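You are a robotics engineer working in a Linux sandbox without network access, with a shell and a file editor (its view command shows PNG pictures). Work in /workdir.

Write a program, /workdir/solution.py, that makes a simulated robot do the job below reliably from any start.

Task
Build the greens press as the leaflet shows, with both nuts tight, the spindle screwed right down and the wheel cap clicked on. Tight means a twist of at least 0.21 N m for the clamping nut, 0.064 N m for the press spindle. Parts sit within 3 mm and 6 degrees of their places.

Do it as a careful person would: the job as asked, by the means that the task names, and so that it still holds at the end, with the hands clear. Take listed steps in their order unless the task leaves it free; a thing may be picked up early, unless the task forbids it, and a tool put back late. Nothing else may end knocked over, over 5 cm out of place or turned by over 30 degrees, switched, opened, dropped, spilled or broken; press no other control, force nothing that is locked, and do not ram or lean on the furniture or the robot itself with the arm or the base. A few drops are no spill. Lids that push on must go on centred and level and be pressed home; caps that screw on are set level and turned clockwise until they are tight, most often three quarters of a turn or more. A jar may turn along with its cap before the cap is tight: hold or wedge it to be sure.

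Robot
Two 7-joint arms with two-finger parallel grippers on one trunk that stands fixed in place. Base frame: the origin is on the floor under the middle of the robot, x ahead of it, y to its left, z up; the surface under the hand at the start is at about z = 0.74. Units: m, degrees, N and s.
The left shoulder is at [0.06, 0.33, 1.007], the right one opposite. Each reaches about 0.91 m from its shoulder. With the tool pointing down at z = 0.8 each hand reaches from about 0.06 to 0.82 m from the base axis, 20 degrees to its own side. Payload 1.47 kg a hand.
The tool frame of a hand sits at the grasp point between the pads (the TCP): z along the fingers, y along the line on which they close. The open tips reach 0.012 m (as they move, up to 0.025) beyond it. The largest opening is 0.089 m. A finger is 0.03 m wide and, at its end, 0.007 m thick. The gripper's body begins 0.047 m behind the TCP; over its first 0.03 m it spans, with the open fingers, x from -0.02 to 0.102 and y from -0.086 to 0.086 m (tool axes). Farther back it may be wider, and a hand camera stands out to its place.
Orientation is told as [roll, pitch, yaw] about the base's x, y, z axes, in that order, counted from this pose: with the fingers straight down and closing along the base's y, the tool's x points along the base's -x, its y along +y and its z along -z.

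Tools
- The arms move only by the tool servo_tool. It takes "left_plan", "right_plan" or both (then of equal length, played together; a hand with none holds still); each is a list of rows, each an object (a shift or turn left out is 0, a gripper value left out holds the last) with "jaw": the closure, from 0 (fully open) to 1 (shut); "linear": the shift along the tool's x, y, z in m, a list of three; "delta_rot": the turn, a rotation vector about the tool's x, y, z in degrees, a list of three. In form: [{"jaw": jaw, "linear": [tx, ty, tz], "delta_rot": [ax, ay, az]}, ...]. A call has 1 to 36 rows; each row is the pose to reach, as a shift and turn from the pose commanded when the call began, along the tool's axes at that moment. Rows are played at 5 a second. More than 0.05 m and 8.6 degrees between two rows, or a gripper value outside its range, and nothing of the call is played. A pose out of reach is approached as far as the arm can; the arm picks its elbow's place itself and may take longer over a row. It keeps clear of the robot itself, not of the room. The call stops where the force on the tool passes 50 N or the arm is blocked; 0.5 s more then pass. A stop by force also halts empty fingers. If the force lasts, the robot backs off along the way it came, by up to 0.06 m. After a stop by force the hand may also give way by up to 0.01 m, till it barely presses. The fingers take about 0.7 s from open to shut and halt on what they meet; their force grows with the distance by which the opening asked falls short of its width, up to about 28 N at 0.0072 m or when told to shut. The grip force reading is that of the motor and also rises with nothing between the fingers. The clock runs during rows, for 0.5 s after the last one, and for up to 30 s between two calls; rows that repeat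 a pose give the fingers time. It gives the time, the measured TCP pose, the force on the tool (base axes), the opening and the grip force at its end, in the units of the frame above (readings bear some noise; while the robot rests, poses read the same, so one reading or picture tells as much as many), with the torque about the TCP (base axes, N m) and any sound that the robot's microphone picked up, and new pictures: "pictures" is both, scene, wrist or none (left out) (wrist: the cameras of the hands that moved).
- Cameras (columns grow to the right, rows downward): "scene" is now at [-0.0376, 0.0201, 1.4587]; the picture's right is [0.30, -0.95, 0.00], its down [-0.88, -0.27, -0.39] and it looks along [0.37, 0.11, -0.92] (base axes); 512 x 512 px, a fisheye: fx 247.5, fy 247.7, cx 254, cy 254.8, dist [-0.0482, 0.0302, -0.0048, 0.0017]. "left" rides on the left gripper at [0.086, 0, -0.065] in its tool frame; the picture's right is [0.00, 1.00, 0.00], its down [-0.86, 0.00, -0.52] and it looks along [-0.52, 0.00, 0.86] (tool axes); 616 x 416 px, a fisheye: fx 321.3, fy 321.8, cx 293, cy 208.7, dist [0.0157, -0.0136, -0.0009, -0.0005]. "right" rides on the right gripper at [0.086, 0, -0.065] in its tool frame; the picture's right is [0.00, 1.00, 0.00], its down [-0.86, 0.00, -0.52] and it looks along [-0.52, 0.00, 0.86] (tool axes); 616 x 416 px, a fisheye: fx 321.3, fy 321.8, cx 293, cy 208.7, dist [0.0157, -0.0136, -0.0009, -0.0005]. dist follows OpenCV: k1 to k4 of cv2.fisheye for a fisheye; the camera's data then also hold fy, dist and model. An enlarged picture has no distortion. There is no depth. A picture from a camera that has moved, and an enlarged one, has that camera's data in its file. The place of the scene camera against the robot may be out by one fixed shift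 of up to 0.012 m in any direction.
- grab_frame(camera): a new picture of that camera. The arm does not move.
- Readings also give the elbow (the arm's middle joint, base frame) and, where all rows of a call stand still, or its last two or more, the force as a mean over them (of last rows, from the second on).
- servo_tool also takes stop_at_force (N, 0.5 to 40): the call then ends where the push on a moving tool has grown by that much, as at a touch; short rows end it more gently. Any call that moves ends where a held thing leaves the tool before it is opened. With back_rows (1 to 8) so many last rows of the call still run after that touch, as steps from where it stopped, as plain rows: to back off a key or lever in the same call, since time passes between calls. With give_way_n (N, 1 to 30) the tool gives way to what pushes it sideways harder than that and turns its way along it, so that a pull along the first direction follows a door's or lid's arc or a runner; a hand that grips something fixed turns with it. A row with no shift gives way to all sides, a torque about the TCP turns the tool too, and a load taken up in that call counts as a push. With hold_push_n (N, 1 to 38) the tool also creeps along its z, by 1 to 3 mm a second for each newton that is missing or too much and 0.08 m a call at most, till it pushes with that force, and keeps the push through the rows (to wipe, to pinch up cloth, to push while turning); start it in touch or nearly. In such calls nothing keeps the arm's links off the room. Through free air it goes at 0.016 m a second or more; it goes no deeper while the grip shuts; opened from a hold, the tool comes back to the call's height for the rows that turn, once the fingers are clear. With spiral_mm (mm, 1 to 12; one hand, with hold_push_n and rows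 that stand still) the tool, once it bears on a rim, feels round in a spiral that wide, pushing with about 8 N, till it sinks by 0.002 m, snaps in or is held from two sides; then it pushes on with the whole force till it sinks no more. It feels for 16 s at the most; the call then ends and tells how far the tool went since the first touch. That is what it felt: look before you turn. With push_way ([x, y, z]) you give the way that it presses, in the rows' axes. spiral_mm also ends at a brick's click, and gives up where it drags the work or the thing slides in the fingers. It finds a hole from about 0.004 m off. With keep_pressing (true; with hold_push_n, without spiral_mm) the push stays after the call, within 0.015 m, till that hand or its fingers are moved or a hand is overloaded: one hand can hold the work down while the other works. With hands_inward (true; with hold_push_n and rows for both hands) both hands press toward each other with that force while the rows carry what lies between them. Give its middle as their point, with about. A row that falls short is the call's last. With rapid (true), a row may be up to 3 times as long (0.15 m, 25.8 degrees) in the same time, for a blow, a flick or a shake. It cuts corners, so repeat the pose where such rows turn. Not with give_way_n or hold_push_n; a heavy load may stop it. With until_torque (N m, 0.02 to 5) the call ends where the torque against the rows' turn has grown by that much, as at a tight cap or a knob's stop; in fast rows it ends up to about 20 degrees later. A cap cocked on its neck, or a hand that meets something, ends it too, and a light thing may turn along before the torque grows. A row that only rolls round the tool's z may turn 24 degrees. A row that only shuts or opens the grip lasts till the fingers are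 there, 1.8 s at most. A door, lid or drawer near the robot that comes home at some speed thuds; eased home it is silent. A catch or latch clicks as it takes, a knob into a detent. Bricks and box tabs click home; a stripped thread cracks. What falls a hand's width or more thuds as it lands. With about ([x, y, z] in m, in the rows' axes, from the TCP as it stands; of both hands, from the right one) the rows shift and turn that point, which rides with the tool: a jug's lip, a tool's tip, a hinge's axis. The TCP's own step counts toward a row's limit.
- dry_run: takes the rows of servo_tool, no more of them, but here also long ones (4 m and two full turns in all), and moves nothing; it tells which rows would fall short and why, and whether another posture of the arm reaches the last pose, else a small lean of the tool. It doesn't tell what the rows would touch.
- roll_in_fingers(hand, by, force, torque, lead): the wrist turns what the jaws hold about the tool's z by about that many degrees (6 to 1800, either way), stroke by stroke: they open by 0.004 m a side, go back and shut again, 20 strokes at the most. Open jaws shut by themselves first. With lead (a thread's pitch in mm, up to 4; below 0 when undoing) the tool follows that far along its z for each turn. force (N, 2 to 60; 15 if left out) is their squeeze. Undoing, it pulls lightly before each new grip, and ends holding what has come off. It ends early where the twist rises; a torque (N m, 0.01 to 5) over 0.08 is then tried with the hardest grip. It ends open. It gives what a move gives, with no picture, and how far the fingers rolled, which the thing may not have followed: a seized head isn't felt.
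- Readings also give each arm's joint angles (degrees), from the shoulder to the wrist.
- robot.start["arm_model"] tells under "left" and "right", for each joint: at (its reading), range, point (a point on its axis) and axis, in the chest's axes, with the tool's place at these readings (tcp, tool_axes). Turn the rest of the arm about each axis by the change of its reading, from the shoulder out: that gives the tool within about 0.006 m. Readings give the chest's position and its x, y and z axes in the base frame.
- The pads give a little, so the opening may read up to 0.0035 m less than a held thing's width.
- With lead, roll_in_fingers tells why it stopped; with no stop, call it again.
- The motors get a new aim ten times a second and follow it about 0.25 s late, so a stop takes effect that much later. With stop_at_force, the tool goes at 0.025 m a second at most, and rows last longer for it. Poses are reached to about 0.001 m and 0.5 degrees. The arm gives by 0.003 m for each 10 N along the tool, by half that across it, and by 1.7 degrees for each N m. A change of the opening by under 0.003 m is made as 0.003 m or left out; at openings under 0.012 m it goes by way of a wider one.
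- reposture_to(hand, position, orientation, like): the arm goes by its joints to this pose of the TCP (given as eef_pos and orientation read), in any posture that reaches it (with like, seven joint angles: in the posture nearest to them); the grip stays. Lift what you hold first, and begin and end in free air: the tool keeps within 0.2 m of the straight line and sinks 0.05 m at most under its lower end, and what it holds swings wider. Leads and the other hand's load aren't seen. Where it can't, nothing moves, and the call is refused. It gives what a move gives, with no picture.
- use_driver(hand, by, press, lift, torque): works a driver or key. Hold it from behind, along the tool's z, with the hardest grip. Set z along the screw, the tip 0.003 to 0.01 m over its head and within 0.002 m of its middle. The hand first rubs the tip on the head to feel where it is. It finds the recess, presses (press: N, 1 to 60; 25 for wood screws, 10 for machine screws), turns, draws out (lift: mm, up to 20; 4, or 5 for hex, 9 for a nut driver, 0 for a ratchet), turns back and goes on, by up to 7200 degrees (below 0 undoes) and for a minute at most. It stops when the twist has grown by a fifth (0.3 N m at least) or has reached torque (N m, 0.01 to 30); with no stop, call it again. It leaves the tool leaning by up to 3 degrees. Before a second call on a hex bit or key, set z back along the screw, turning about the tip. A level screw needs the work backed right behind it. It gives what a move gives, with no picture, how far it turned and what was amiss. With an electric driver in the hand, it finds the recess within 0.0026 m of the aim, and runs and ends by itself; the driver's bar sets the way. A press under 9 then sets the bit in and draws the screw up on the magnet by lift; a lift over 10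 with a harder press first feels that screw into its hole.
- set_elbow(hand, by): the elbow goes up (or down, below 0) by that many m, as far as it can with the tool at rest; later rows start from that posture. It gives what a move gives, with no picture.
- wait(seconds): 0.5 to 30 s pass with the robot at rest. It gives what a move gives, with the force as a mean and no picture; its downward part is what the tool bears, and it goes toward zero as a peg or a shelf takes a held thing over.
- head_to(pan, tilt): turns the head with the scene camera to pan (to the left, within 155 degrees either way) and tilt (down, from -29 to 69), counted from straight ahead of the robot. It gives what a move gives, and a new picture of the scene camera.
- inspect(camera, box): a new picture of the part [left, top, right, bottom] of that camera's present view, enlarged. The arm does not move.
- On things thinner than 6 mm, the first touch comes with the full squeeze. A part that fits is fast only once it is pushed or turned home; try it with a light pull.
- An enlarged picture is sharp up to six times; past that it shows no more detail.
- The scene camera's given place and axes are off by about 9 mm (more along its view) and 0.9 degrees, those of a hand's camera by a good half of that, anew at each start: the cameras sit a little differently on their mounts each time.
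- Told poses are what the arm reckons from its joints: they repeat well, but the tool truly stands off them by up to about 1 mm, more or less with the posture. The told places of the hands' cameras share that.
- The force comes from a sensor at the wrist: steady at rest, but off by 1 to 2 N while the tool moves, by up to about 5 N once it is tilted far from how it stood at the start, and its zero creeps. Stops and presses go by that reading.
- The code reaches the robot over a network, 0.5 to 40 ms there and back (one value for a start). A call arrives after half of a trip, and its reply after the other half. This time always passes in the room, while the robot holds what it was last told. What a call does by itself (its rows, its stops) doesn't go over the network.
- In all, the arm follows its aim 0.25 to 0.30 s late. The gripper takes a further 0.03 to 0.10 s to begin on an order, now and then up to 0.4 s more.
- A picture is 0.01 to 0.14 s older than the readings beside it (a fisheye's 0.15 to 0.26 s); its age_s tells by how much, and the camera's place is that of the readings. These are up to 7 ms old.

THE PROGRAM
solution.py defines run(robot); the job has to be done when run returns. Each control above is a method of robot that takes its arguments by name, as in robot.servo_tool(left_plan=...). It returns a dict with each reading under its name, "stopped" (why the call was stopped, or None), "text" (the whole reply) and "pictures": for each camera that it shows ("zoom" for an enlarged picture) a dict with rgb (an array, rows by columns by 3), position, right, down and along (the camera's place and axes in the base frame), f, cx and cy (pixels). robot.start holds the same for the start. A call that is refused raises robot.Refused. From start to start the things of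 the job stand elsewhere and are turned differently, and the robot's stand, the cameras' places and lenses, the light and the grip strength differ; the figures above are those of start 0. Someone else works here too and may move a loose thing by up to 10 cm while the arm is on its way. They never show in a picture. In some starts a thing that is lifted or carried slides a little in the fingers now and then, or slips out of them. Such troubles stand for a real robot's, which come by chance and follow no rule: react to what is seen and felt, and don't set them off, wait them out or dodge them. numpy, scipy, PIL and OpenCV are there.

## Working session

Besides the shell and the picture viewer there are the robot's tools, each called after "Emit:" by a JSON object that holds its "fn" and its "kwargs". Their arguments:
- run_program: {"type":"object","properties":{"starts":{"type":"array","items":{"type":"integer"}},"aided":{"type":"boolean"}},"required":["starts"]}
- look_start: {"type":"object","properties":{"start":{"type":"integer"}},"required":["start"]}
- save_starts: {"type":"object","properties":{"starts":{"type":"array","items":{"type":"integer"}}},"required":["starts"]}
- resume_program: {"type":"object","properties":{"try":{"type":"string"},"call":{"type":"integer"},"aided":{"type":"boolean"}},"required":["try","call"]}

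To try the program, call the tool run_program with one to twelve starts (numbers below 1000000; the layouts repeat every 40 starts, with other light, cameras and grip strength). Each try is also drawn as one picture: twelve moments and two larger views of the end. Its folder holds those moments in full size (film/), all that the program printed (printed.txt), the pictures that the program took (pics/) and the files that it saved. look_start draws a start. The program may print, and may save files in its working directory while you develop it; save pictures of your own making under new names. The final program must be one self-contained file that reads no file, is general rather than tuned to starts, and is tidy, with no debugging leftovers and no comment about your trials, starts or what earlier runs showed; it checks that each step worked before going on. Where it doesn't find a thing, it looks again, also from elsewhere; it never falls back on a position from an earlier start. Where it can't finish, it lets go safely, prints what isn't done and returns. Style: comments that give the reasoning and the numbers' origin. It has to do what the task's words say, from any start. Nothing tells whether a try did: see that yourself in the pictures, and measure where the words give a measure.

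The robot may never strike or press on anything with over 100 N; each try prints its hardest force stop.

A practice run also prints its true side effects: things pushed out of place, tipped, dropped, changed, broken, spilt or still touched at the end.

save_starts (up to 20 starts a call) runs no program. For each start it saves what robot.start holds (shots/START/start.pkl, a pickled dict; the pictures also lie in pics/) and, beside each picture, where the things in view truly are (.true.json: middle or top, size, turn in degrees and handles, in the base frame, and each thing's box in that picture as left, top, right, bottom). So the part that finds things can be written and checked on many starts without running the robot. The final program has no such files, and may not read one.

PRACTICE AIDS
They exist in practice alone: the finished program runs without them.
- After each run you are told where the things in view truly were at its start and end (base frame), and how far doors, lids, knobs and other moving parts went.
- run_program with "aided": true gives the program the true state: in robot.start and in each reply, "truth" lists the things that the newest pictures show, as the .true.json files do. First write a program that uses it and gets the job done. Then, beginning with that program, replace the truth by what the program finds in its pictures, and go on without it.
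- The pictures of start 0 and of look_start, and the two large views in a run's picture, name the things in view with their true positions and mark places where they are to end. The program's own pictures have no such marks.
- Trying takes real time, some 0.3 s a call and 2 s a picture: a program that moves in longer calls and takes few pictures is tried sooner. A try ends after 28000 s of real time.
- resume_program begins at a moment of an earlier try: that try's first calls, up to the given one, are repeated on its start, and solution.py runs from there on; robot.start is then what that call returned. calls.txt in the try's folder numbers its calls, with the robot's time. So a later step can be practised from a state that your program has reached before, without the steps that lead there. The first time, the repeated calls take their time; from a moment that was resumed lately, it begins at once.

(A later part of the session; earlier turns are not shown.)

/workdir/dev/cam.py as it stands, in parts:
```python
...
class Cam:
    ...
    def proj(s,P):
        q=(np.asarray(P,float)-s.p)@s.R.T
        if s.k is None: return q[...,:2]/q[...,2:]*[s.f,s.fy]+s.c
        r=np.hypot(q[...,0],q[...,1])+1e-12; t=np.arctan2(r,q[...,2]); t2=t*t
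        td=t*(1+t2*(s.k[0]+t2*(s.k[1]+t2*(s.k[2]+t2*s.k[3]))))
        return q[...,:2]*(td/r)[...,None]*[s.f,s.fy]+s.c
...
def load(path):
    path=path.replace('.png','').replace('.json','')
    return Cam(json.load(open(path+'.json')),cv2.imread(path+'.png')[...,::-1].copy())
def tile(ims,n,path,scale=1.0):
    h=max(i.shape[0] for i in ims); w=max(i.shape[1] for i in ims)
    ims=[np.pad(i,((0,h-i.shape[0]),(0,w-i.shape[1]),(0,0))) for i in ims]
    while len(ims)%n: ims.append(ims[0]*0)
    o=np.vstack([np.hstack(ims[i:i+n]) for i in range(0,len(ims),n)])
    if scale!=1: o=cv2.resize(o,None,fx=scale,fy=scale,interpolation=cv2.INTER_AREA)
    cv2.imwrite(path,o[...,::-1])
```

View /tmp/a.png

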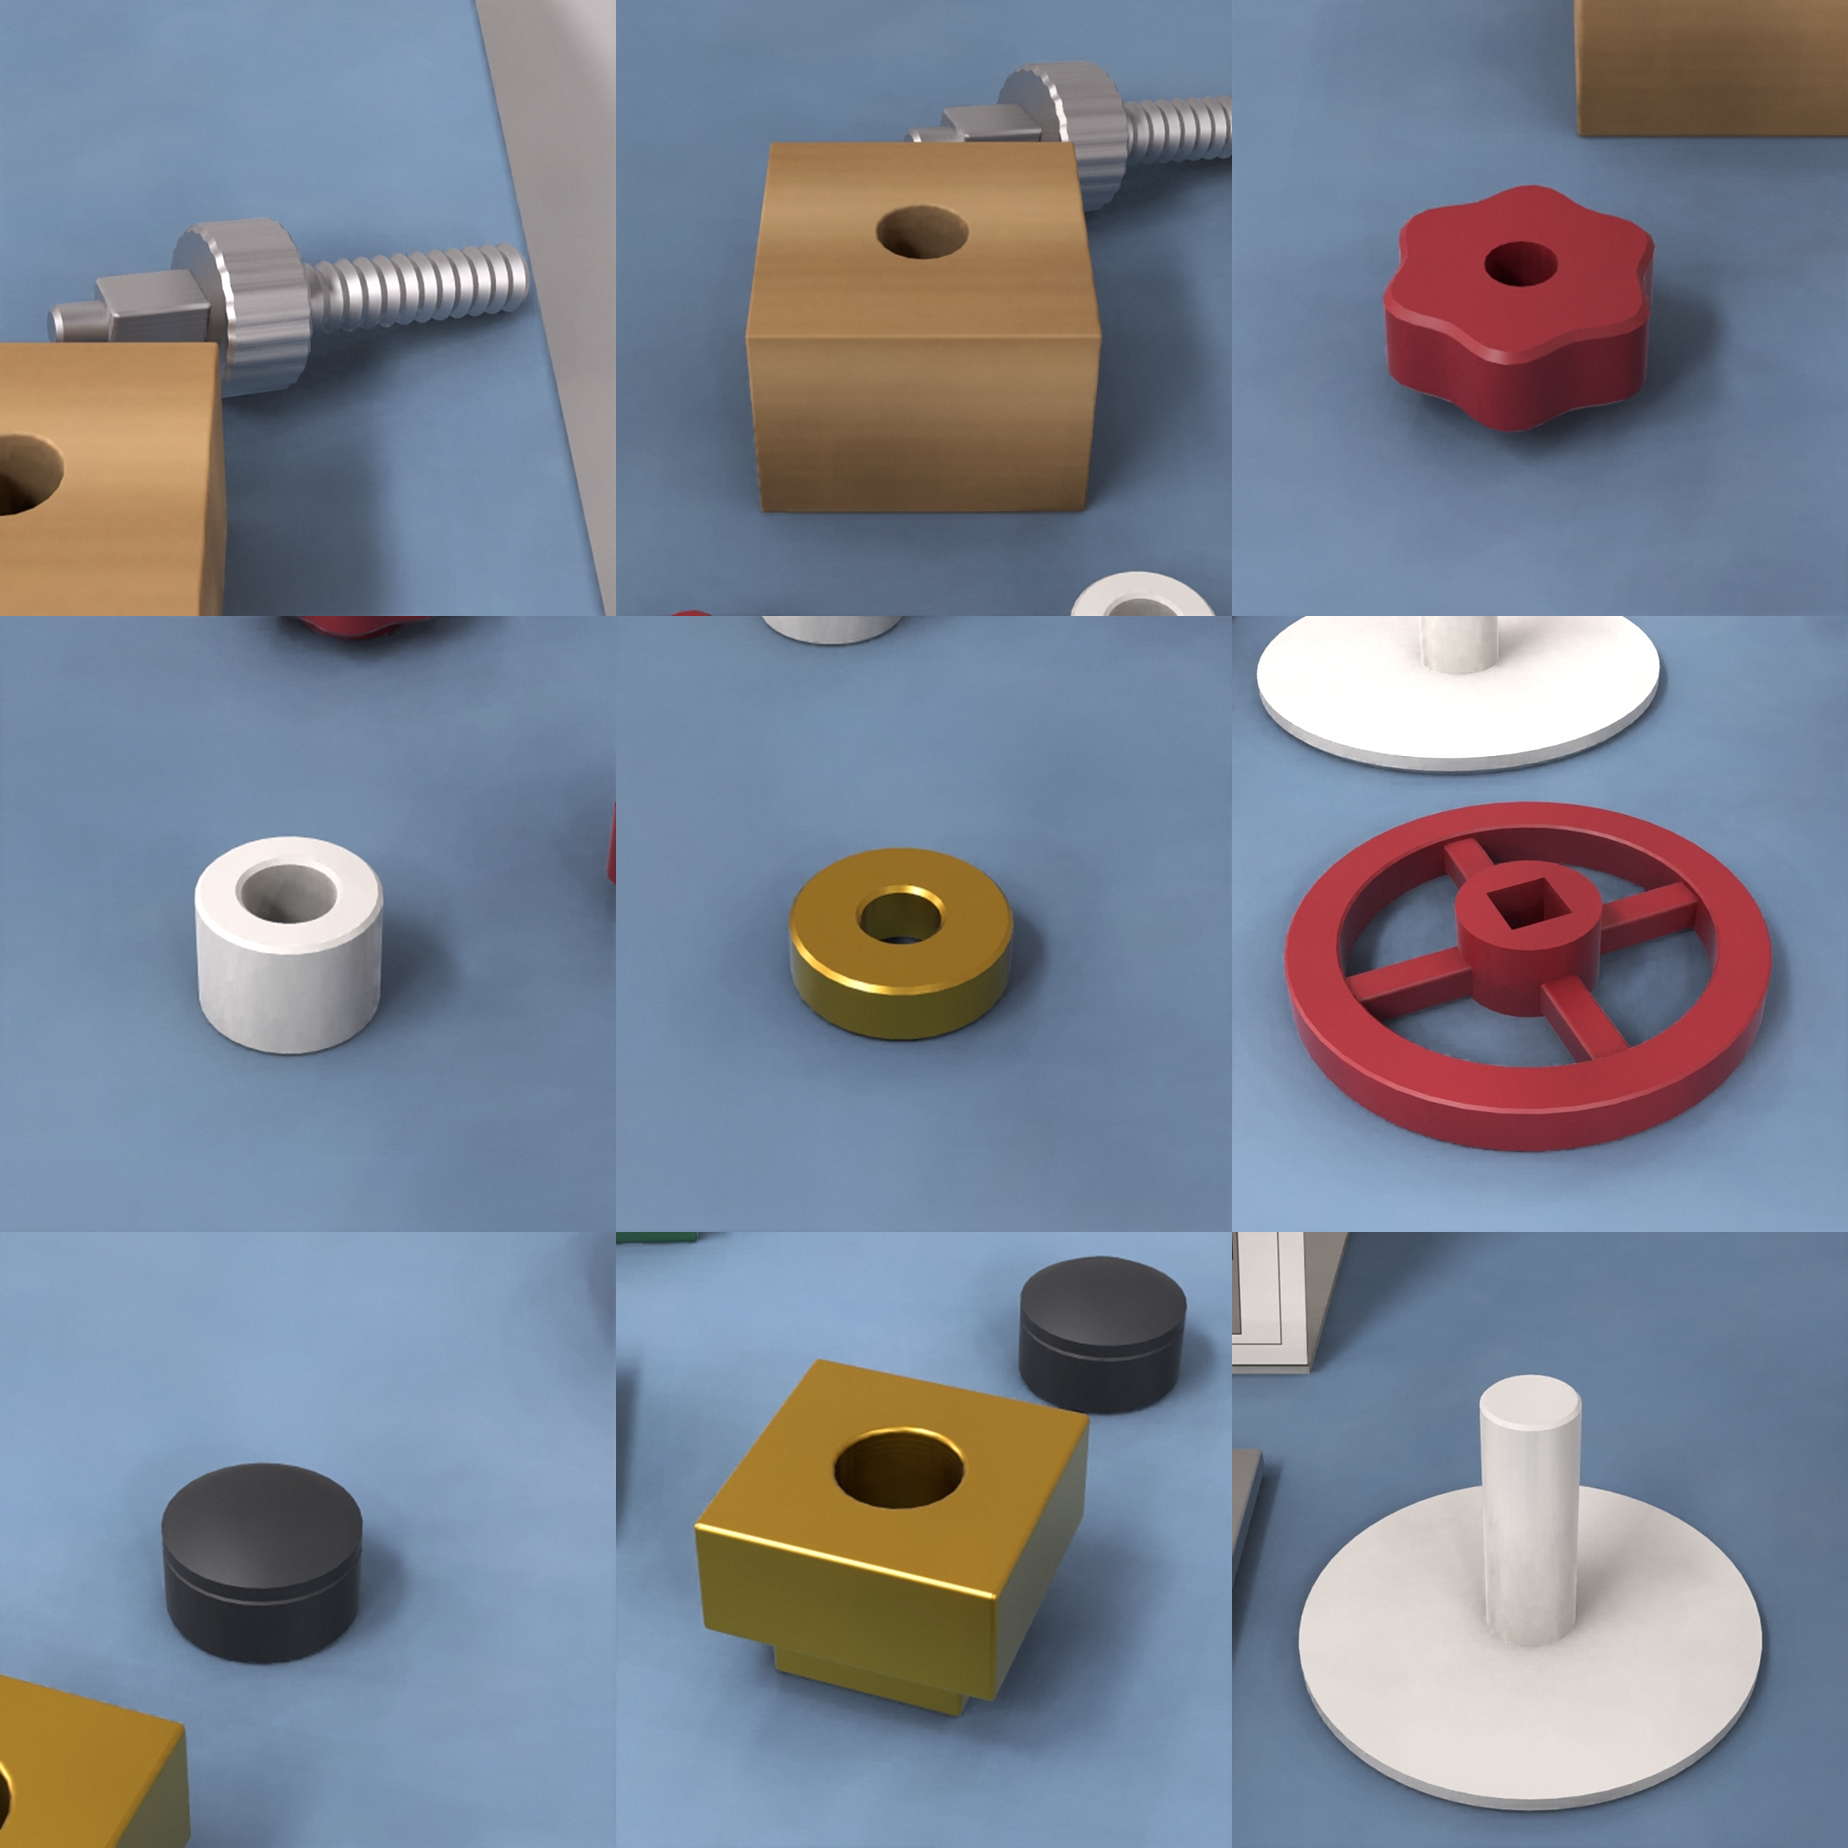

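View /tmp/b.png

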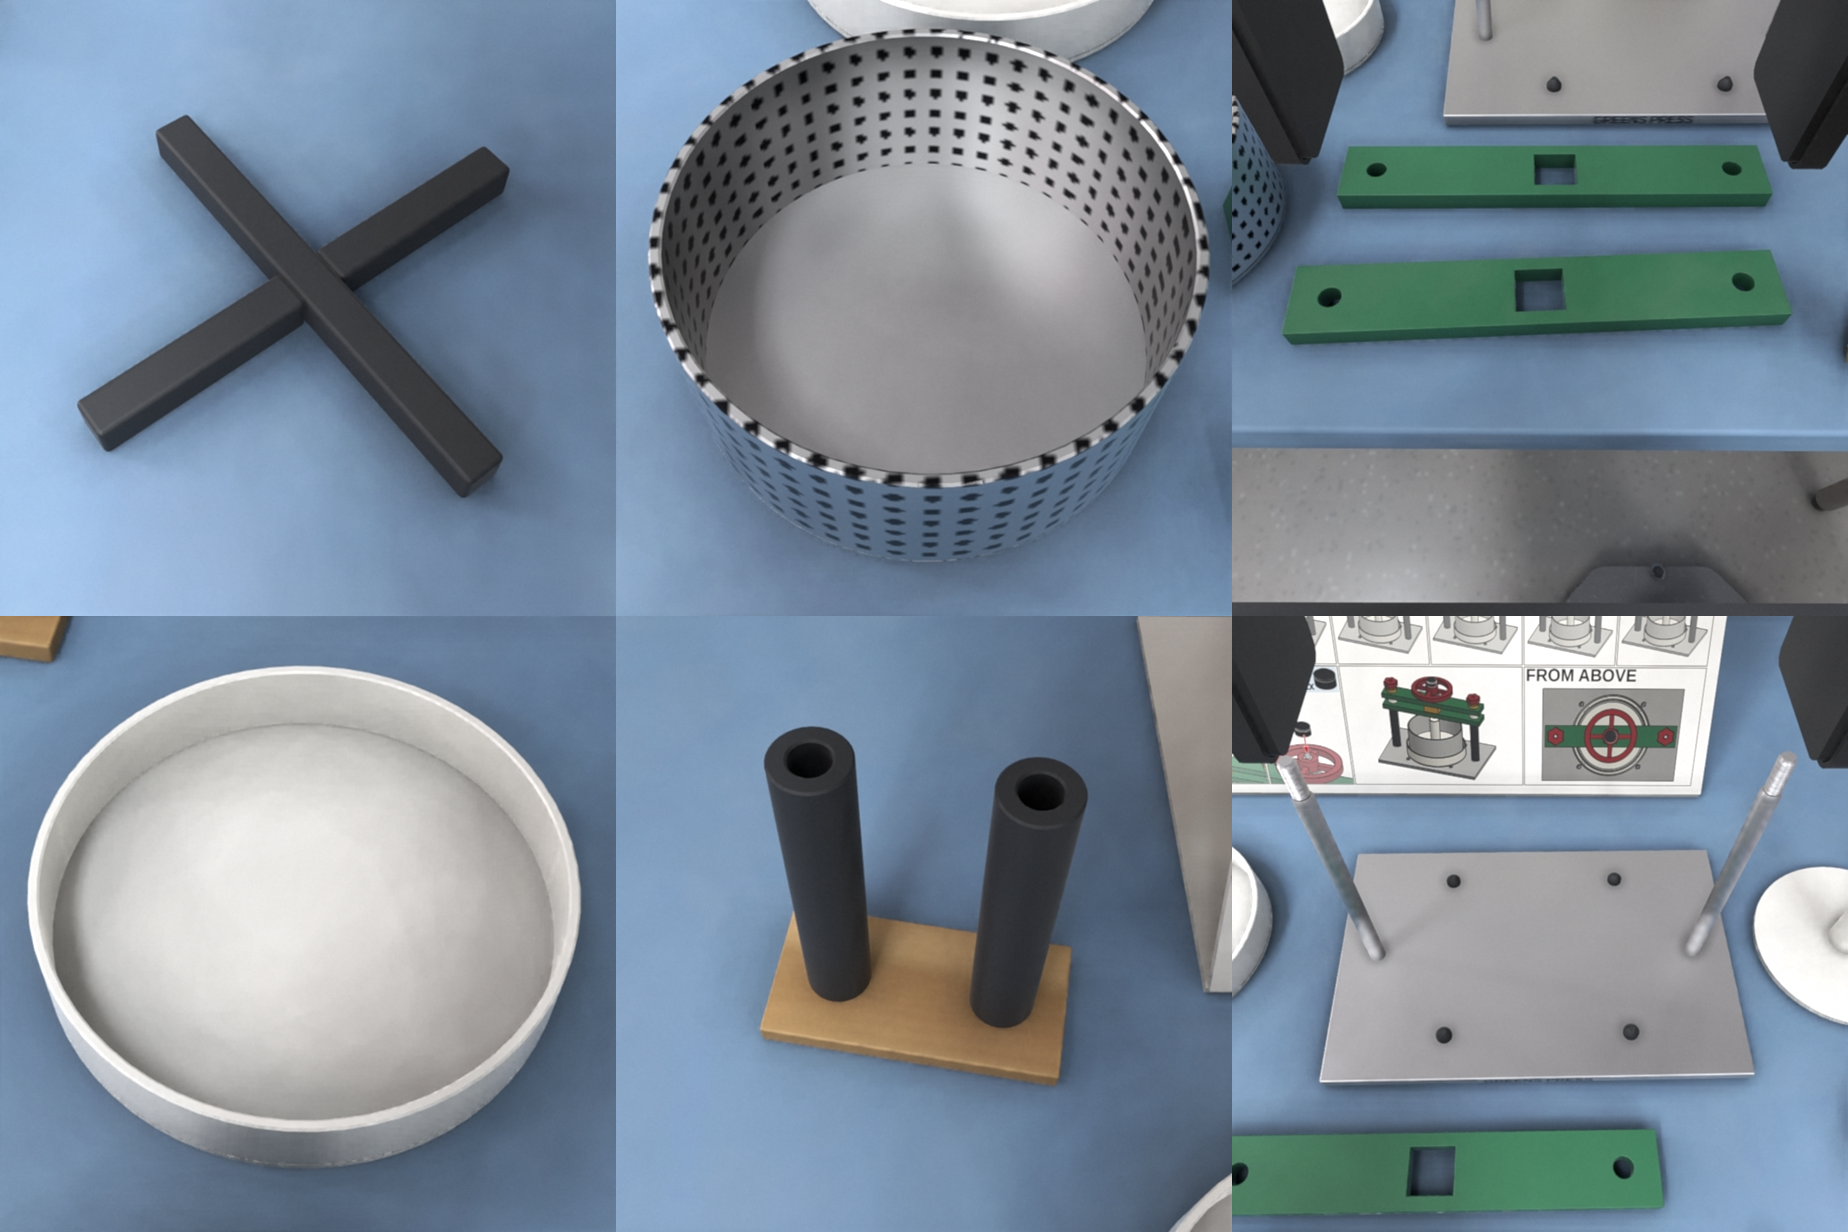

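```bash
cd /workdir; cat > dev/base.py <<'E'
import numpy as np, cv2, pickle
from scipy.spatial.transform import Rotation as Rot
R0=np.diag([-1.,1.,-1.])
SH={'left':np.array([.06,.33,1.007]),'right':np.array([.06,-.33,1.007])}
def rpy(r,p,y): return Rot.from_euler('xyz',[r,p,y],degrees=True).as_matrix()@R0
def ori(c,t=0,roll=0):
    return Rot.from_euler('ZYX',[c,-t,roll],degrees=True).as_matrix()@np.diag([1.,-1,-1])
class B:
    def __init__(s,robot):
        s.r=robot; s.last=robot.start; s.log=[]
    def pose(s,h): return np.array(s.last[h+'_eef_pos']), rpy(*s.last[h+'_orientation'])
    def ang(s,h):
        p,R=s.pose(h); c,t,r=Rot.from_matrix(R@np.diag([1.,-1,-1])).as_euler('ZYX',degrees=True)
        j7=s.last[h+'_joint angles'][6]*(1 if h=='left' else -1)
        az=np.degrees(np.arctan2(*(p-SH[h])[1::-1]))
        c=c+360*np.round((az+j7-c)/360)
        return np.array([c,-t,r])
    def go(s,h,p,c,t=0,roll=0,jaw=None,step=0.04,**k):
        p0,Ra=s.pose(h); a0=s.ang(h); a1=np.array([c,t,roll]); p=np.array(p)
        n=int(max(1,np.ceil(np.linalg.norm(p-p0)/step),np.ceil(np.linalg.norm(a1-a0)/8)))
        path=[(p0+(p-p0)*i/n,ori(*(a0+(a1-a0)*i/n))) for i in range(1,n+1)]; path+=path[-1:]
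        for i in range(0,len(path),20):
            p0,Ra=s.pose(h)
            rows=[{"linear":list(map(float,Ra.T@(q-p0))),"delta_rot":list(map(float,Rot.from_matrix(Ra.T@R).as_rotvec(degrees=True)))} for q,R in path[i:i+20]]
            if jaw is not None:
                for r in rows: r['jaw']=jaw
            s.last=s.r.servo_tool(**{h+'_plan':rows},**k)
        print(h,np.round(p,4),c,t,'->',s.last[h+'_eef_pos'],s.ang(h).round(1),s.last[h+'_joint angles'],s.last['stopped'])
        return s.last
    def snap(s,h,tag,box=None):
        r=s.r.grab_frame(camera=h) if box is None else s.r.inspect(camera=h,box=box)
        pic=list(r['pictures'].values())[0]
        s.log.append(dict(tag=tag,hand=h,pic=pic,last={k:v for k,v in s.last.items() if k not in('pictures','text')},keys=list(r.keys())))
        return pic
    def zoom(s,h,tag,P,w):
        p,R=s.pose(h)
        d=dict(s.r.start['pictures'][h]); d.update(position=p+R@[.086,0,-.065],right=R@[0,1,0],down=R@[-.855,0,-.518],along=R@[-.518,0,.855])
        uv=Cam(d).proj(P); w=max(52,w)
        uv=np.clip(uv,[w,w],[616-w,416-w])
        return s.snap(h,tag,[int(uv[0]-w),int(uv[1]-w),int(uv[0]+w),int(uv[1]+w)])
    def save(s): pickle.dump(s.log,open('log.pkl','wb'))
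E
cat dev/base.py dev/cam.py > solution.py; cat >> solution.py <<'E'
def run(robot):
    b=B(robot)
    b.go('right',[0.35,-0.42,1.05],-90)
    S=np.array([.522,.128,.748])
    for c in (90,0,-90,-170):
        b.go('left',[.522,.128,1.0],c); b.snap('left','stand'); b.zoom('left','standz',S,190)
    for c,p,t in ((-90,[.45,.2,.97],0),(0,[.45,.128,.97],25),(90,[.6,.128,1.05],0)):
        b.go('left',p,c,t); b.snap('left','stand'); b.zoom('left','standz',S,190)
    b.go('left',[0.55,0.2,1.03],140,-20)
    b.go('left',[0.58,0.22,1.03],140,-20); b.snap('left','leaf'); b.zoom('left','leafz',[.76,.17,.9],60)
    # the left hand seen from the right
    b.go('left',[0.42,0.05,0.95],0)
    b.go('right',[0.42,-0.2,0.99],-90,-50); 
    for jaw in (0,.5,.75,1):
        b.go('left',[0.42,0.05,0.95],0,jaw=jaw); b.go('left',[0.42,0.05,0.95],0,jaw=jaw); b.zoom('right','hand',[.44,.05,1.02],200)
    b.go('left',[0.42,0.05,0.95],90)
    for jaw in (1,.75,.5,0):
        b.go('left',[0.42,0.05,0.95],90,jaw=jaw); b.go('left',[0.42,0.05,0.95],90,jaw=jaw); b.zoom('right','hand',[.42,.05,1.02],200)
    b.save()
E
```

```text
(no output)
```

Emit:
{"fn": "run_program", "kwargs": {"starts": [0]}}

```text
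start 0: the program ran to its end; ended at 63 s after 55 calls; force stops 0; side effects: none; picture: runs/007_start0/film.png
truly, at the start (base frame, m): press stand middle [0.522, 0.128, 0.83], turned -89.0 degrees; drip dish middle [0.534, 0.387, 0.754], turned -93.0 degrees; cross trivet middle [0.377, 0.611, 0.746], turned -143.0 degrees; strainer cup middle [0.351, 0.409, 0.77], turned 3.0 degrees; press plate middle [0.535, -0.085, 0.777], turned -90.0 degrees; long sleeve middle [0.672, 0.543, 0.803], turned -100.0 degrees; cross beam middle [0.301, 0.194, 0.746], turned -87.0 degrees; short spacer middle [0.509, -0.303, 0.748], turned -29.0 degrees; thick washer middle [0.322, -0.235, 0.744], turned 175.0 degrees; long sleeve middle [0.662, 0.488, 0.803], turned -100.0 degrees; cross beam middle [0.385, 0.185, 0.746], turned -89.0 degrees; short spacer middle [0.403, -0.224, 0.748], turned -129.0 degrees; thick washer middle [0.344, -0.302, 0.744], turned 20.0 degrees; square bush middle [0.272, 0.026, 0.753], turned 69.0 degrees; hand wheel middle [0.394, -0.107, 0.749], turned 25.0 degrees; clamping nut middle [0.495, -0.234, 0.748], turned -36.0 degrees
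truly, at the end (base frame, m): press stand middle [0.522, 0.128, 0.83], turned -89.0 degrees; drip dish middle [0.534, 0.387, 0.754], turned -93.0 degrees; cross trivet middle [0.377, 0.611, 0.746], turned -143.0 degrees; strainer cup middle [0.351, 0.409, 0.77], turned 3.0 degrees; press plate middle [0.535, -0.085, 0.777], turned -90.0 degrees; long sleeve middle [0.672, 0.543, 0.803], turned -100.0 degrees; cross beam middle [0.301, 0.194, 0.746], turned -87.0 degrees; short spacer middle [0.509, -0.303, 0.748], turned -29.0 degrees; thick washer middle [0.322, -0.235, 0.744], turned 175.0 degrees; long sleeve middle [0.662, 0.488, 0.803], turned -100.0 degrees; cross beam middle [0.385, 0.185, 0.746], turned -89.0 degrees; short spacer middle [0.403, -0.224, 0.748], turned -129.0 degrees; thick washer middle [0.344, -0.302, 0.744], turned 20.0 degrees; square bush middle [0.272, 0.026, 0.753], turned 69.0 degrees; hand wheel middle [0.394, -0.107, 0.749], turned 25.0 degrees; clamping nut middle [0.495, -0.234, 0.748], turned -36.0 degrees
0. ] [-31.5, -9.9, 40.5, 120.4, 21.3, 51.3, 138.7] None
left [0.58 0.22 1.03] 140 -20 -> [0.5804, 0.2201, 1.0298] [ 1.398e+02 -2.020e+01  1.000e-01] [-32.9, -3.1, 40.3, 114.9, 16.4, 51.3, 138.9] None
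left [0.42 0.05 0.95] 0 0 -> [0.4189, 0.0504, 0.95] [-0.2 -0.1  0.2] [-13.9, -2.6, 51.2, 121.7, 2.2, 60.1, 36.0] None
right [ 0.42 -0.2   0.99] -90 -50 -> [0.4201, -0.2003, 0.9888] [-90.2 -49.7  -0.2] [10.8, -17.1, -15.7, 140.4, 48.9, 69.8, 62.4] None
left [0.42 0.05 0.95] 0 0 -> [0.4205, 0.0505, 0.9503] [-0.1 -0.1  0.1] [-13.9, -2.3, 51.2, 121.4, 2.0, 60.2, 36.2] None
left [0.42 0.05 0.95] 0 0 -> [0.4194, 0.0491, 0.949] [-0.1 -0.1  0.1] [-13.8, -2.1, 51.3, 121.4, 1.8, 60.1, 36.5] None
left [0.42 0.05 0.95] 0 0 -> [0.4207, 0.0503, 0.9504] [ 0.1  0.1 -0.3] [-13.9, -2.7, 51.0, 121.7, 2.7, 59.7, 35.8] None
left [0.42 0.05 0.95] 0 0 -> [0.4196, 0.0497, 0.9508] [ 0.1 -0.   0.1] [-13.8, -2.4, 51.2, 121.4, 2.0, 60.2, 36.4] None
left [0.42 0.05 0.95] 0 0 -> [0.4205, 0.0503, 0.9494] [ 0.1 -0.1  0.1] [-13.8, -2.1, 51.2, 121.4, 1.8, 60.0, 36.5] None
left [0.42 0.05 0.95] 0 0 -> [0.4196, 0.05, 0.9503] [ 0.1 -0.   0.1] [-13.8, -2.4, 51.2, 121.4, 2.0, 60.2, 36.4] None
left [0.42 0.05 0.95] 0 0 -> [0.4202, 0.0499, 0.9494] [ 0.1  0.1 -0.3] [-13.8, -2.6, 51.0, 121.9, 2.6, 59.5, 35.9] None
left [0.42 0.05 0.95] 0 0 -> [0.4202, 0.0497, 0.9504] [-0.4 -0.   0.1] [-13.8, -2.2, 51.1, 121.3, 1.9, 60.2, 36.0] None
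left [0.42 0.05 0.95] 90 0 -> [0.4199, 0.0504, 0.9501] [90.  -0.   0.1] [-24.6, -3.3, 61.6, 121.6, 3.4, 60.0, 125.2] None
left [0.42 0.05 0.95] 90 0 -> [0.42, 0.0503, 0.9501] [90.  -0.1  0.1] [-24.6, -3.3, 61.5, 121.6, 3.4, 60.0, 125.1] None
left [0.42 0.05 0.95] 90 0 -> [0.42, 0.0504, 0.9501] [90.  -0.   0.1] [-24.6, -3.3, 61.5, 121.6, 3.4, 60.0, 125.1] None
left [0.42 0.05 0.95] 90 0 -> [0.4197, 0.0494, 0.95] [89.9  0.1 -0.4] [-24.5, -3.6, 61.6, 121.8, 3.3, 59.6, 125.4] None
left [0.42 0.05 0.95] 90 0 -> [0.4204, 0.0498, 0.9498] [90.  -0.1  0.1] [-24.6, -3.0, 61.6, 121.5, 3.1, 60.0, 125.4] None
left [0.42 0.05 0.95] 90 0 -> [0.4198, 0.051, 0.9498] [90.  -0.1  0.1] [-24.6, -3.3, 61.5, 121.7, 3.5, 60.0, 125.1] None
left [0.42 0.05 0.95] 90 0 -> [0.4194, 0.0495, 0.9497] [90.  -0.1  0.1] [-24.5, -3.2, 61.6, 121.6, 3.4, 60.0, 125.3] None
left [0.42 0.05 0.95] 90 0 -> [0.4201, 0.0498, 0.9504] [90.3  0.4 -0.2] [-24.5, -3.1, 61.7, 121.4, 2.6, 60.2, 126.1] None
left [0.42 0.05 0.95] 90 0 -> [0.4202, 0.0498, 0.9494] [89.9 -0.   0. ] [-24.5, -3.0, 61.6, 121.5, 3.0, 59.9, 125.5] None
```

```bash
cd /workdir; ls runs/007_start0; head -12 runs/007_start0/printed.txt; python3 -c "
import sys,glob,pickle; sys.path.insert(0,'dev')
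from cam import *
L=pickle.load(open('runs/007_start0/log.pkl','rb'))
print(L[0]['keys'],L[1]['keys'])
h=[l['pic']['rgb'] for l in L if l['tag']=='hand']
tile([h[0],h[2],h[7],h[4]]+[l['pic']['rgb'] for l in L if l['tag'] in('leaf','leafz')],3,'/tmp/a.png')
tile([l['pic']['rgb'] for l in L if l['tag'] in('standz',)],4,'/tmp/b.png',0.7)
"
```

```text
calls.txt
film
film.png
log.pkl
pics
printed.txt
solution.py
right [ 0.35 -0.42  1.05] -90 0 -> [0.3509, -0.4203, 1.0502] [-90.   -0.2   0.1] [-5.5, -34.9, -8.9, 134.1, -4.9, 80.5, 78.0] None
left [0.522 0.128 1.   ] 90 0 -> [0.5226, 0.1283, 0.9998] [90.   0.3  0. ] [20.8, 5.6, 3.0, 104.7, -0.6, 69.7, 114.0] None
left [0.522 0.128 1.   ] 0 0 -> [0.5215, 0.1282, 1.0009] [-0.1 -0.  -0.2] [17.1, 5.3, 6.7, 105.1, -0.5, 69.6, 23.9] None
left [0.522 0.128 1.   ] -90 0 -> [0.5221, 0.1276, 0.9989] [-89.9  -0.   -0.1] [13.5, 5.7, 10.7, 104.9, -1.1, 69.5, -65.5] None
left [0.522 0.128 1.   ] -170 0 -> [0.5222, 0.1278, 1.0001] [-170.   -0.    0.] [10.0, 5.7, 14.3, 104.8, -1.5, 69.7, -145.2] None
left [0.45 0.2  0.97] -90 0 -> [0.45, 0.2001, 0.97] [-90.   -0.    0.3] [5.7, -11.6, 12.1, 128.6, 2.6, 62.5, -73.7] None
left [0.45  0.128 0.97 ] 0 25 -> [0.4497, 0.1283, 0.97] [ 0.2 24.8 -0.3] [-8.2, -24.8, 38.6, 144.2, 5.4, 33.9, 27.0] None
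left [0.6   0.128 1.05 ] 90 0 -> [0.5999, 0.127, 1.05] [89.9  0.4  0.1] [-12.5, 26.6, 46.1, 75.9, -19.2, 85.5, 122.0] None
left [0.55 0.2  1.03] 140 -20 -> [0.5501, 0.2004, 1.0298] [140.3 -20.2   0. ] [-31.5, -9.9, 40.5, 120.4, 21.3, 51.3, 138.7] None
left [0.58 0.22 1.03] 140 -20 -> [0.5804, 0.2201, 1.0298] [ 1.398e+02 -2.020e+01  1.000e-01] [-32.9, -3.1, 40.3, 114.9, 16.4, 51.3, 138.9] None
left [0.42 0.05 0.95] 0 0 -> [0.4189, 0.0504, 0.95] [-0.2 -0.1  0.2] [-13.9, -2.6, 51.2, 121.7, 2.2, 60.1, 36.0] None
right [ 0.42 -0.2   0.99] -90 -50 -> [0.4201, -0.2003, 0.9888] [-90.2 -49.7  -0.2] [10.8, -17.1, -15.7, 140.4, 48.9, 69.8, 62.4] None
['stopped', 'text', 'taken', 'pictures'] ['stopped', 'text', '1.19 times; it has an f, cx and cy of its own', 'pictures']
```

View /tmp/a.png

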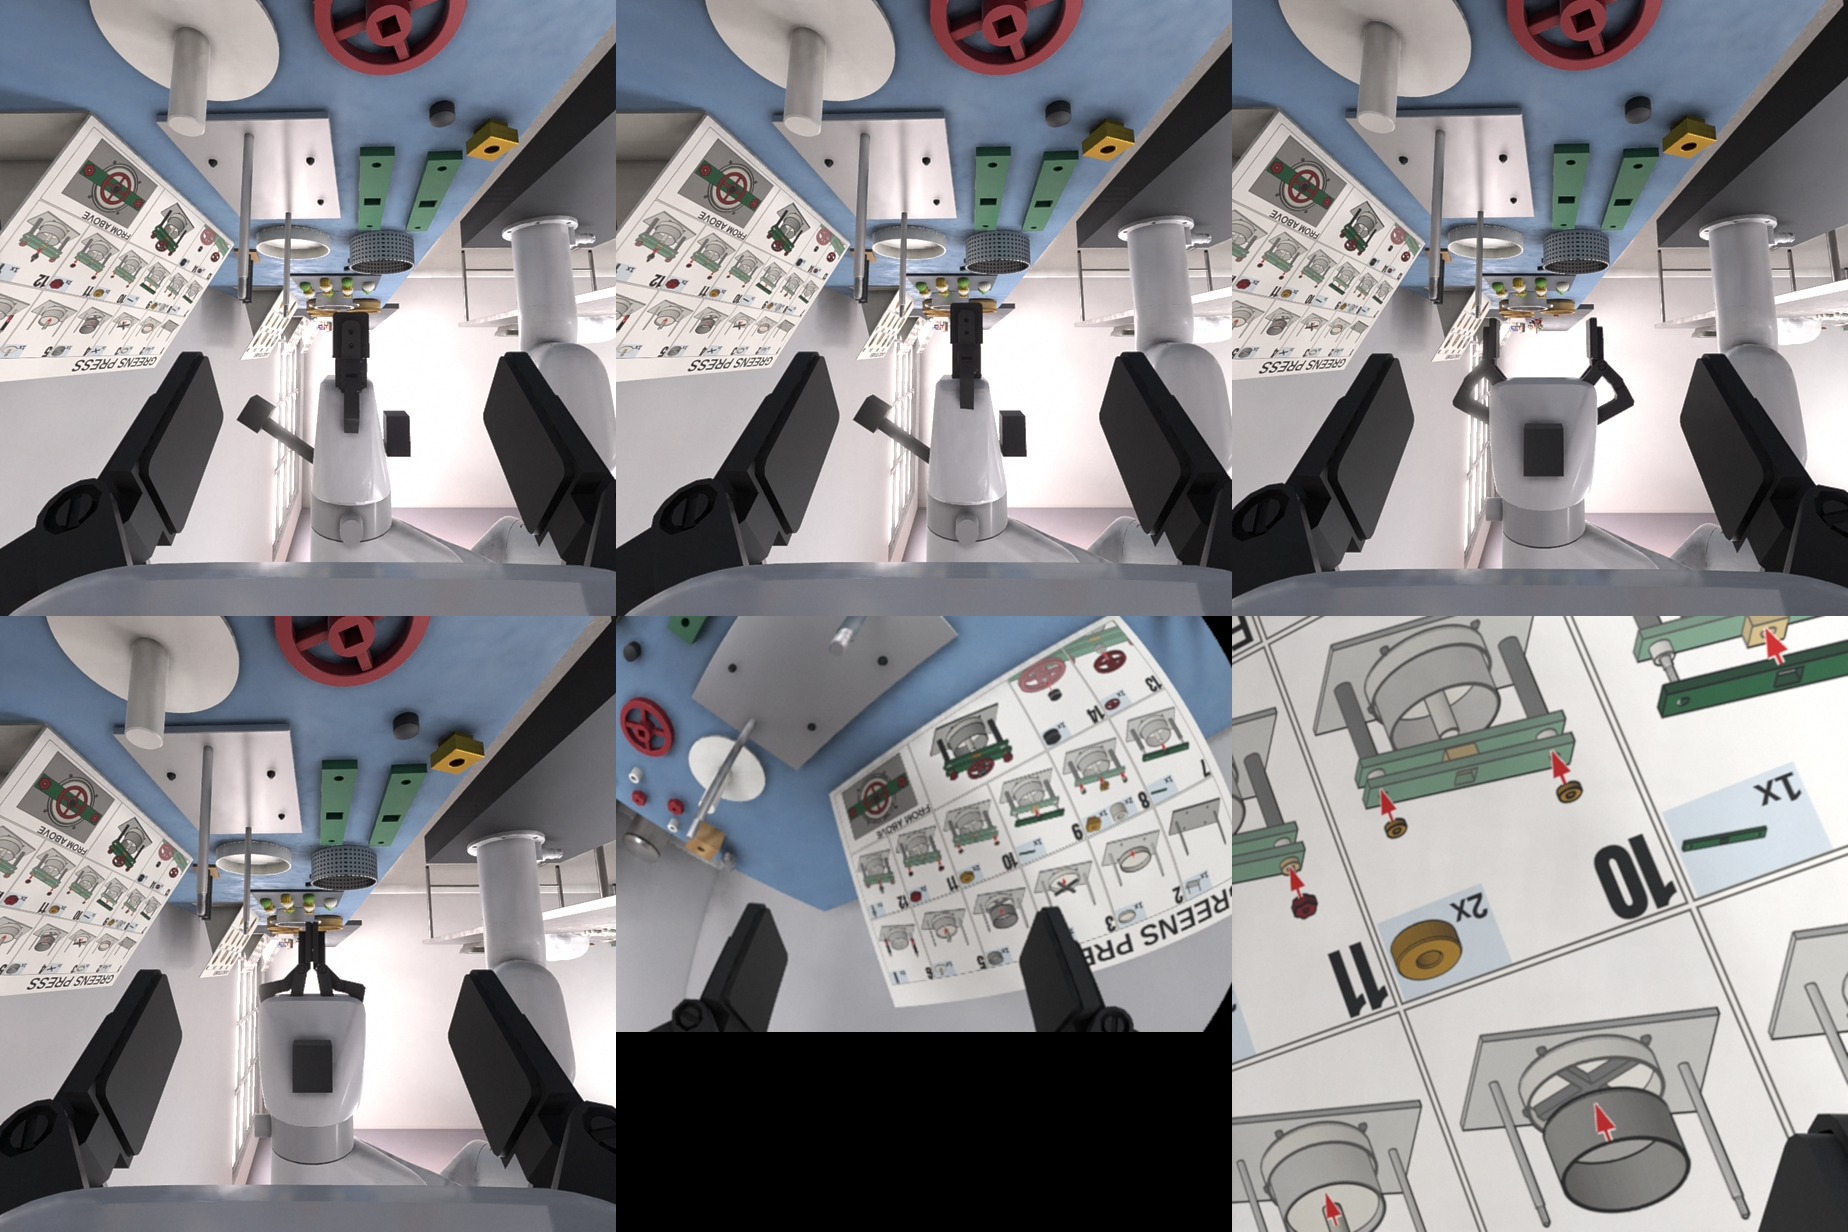

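View /tmp/b.png

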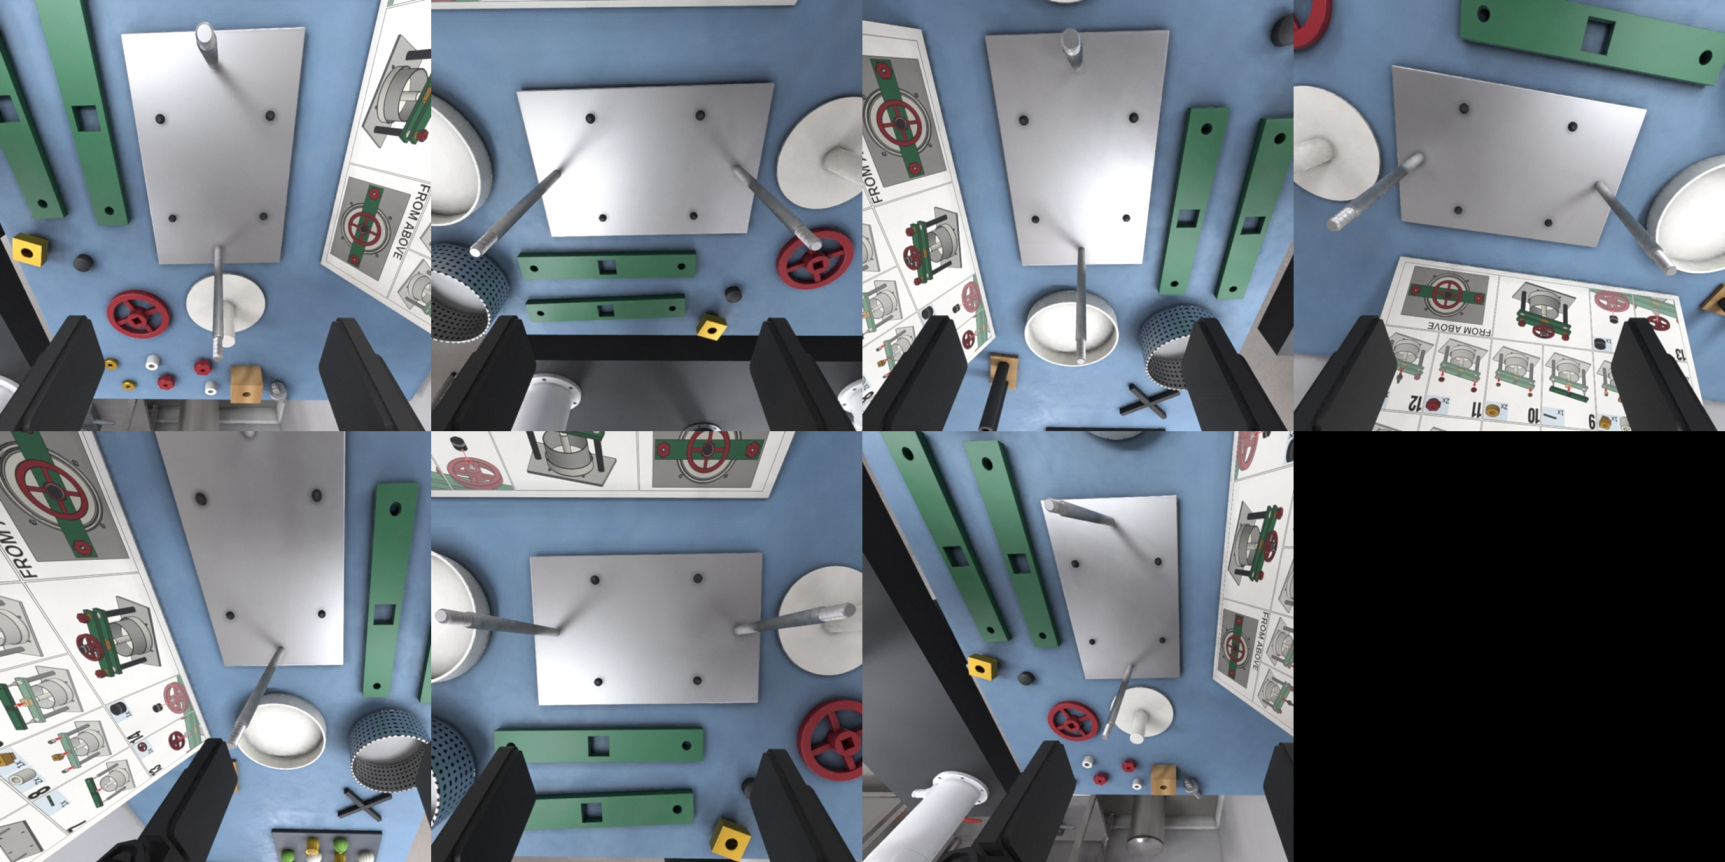

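```bash
cd /workdir; cat > /tmp/g.py <<'E'
import sys,glob,pickle; sys.path.insert(0,'dev')
from cam import *
from base import *
L=[l for l in pickle.load(open('runs/007_start0/log.pkl','rb')) if l['tag']=='hand']
out=[]
for i in (0,3,7,6,5,4):
    l=L[i]; c=Cam(l['pic']); p=np.array(l['last']['left_eef_pos']); R=rpy(*l['last']['left_orientation'])
    print(l['last']['left_width'])
    a=np.arange(-.12,.13,.0005) if i<4 else np.arange(-.1,.1,.0005); z=np.arange(-.24,.05,.0005)
    A,Z=np.meshgrid(a,z); P=np.stack([A,0*A,Z],-1) if i<4 else np.stack([0*A,A,Z],-1)
    uv=c.proj(P@R.T+p).astype(np.float32); im=cv2.remap(c.rgb,uv[...,0],uv[...,1],cv2.INTER_CUBIC)
    for v in np.arange(-.12,.13,.02):
        u=int(round((v-a[0])/.0005)); cv2.line(im,(u,0),(u,600),(255,0,0) if abs(v)<1e-6 else (0,160,255),1); cv2.putText(im,'%d'%round(v*1000),(u+2,10),0,.35,(255,0,0))
    for v in np.arange(-.24,.05,.02):
        u=int(round((v-z[0])/.0005)); cv2.line(im,(0,u),(600,u),(255,0,0) if abs(v)<1e-6 else (0,160,255),1); cv2.putText(im,'%d'%round(v*1000),(2,u-2),0,.35,(255,0,0))
    out.append(im)
tile(out,3,'/tmp/a.png')
E
python3 /tmp/g.py
```

```text
0.0889
0.0
0.0889
0.044
0.022
0.0
```

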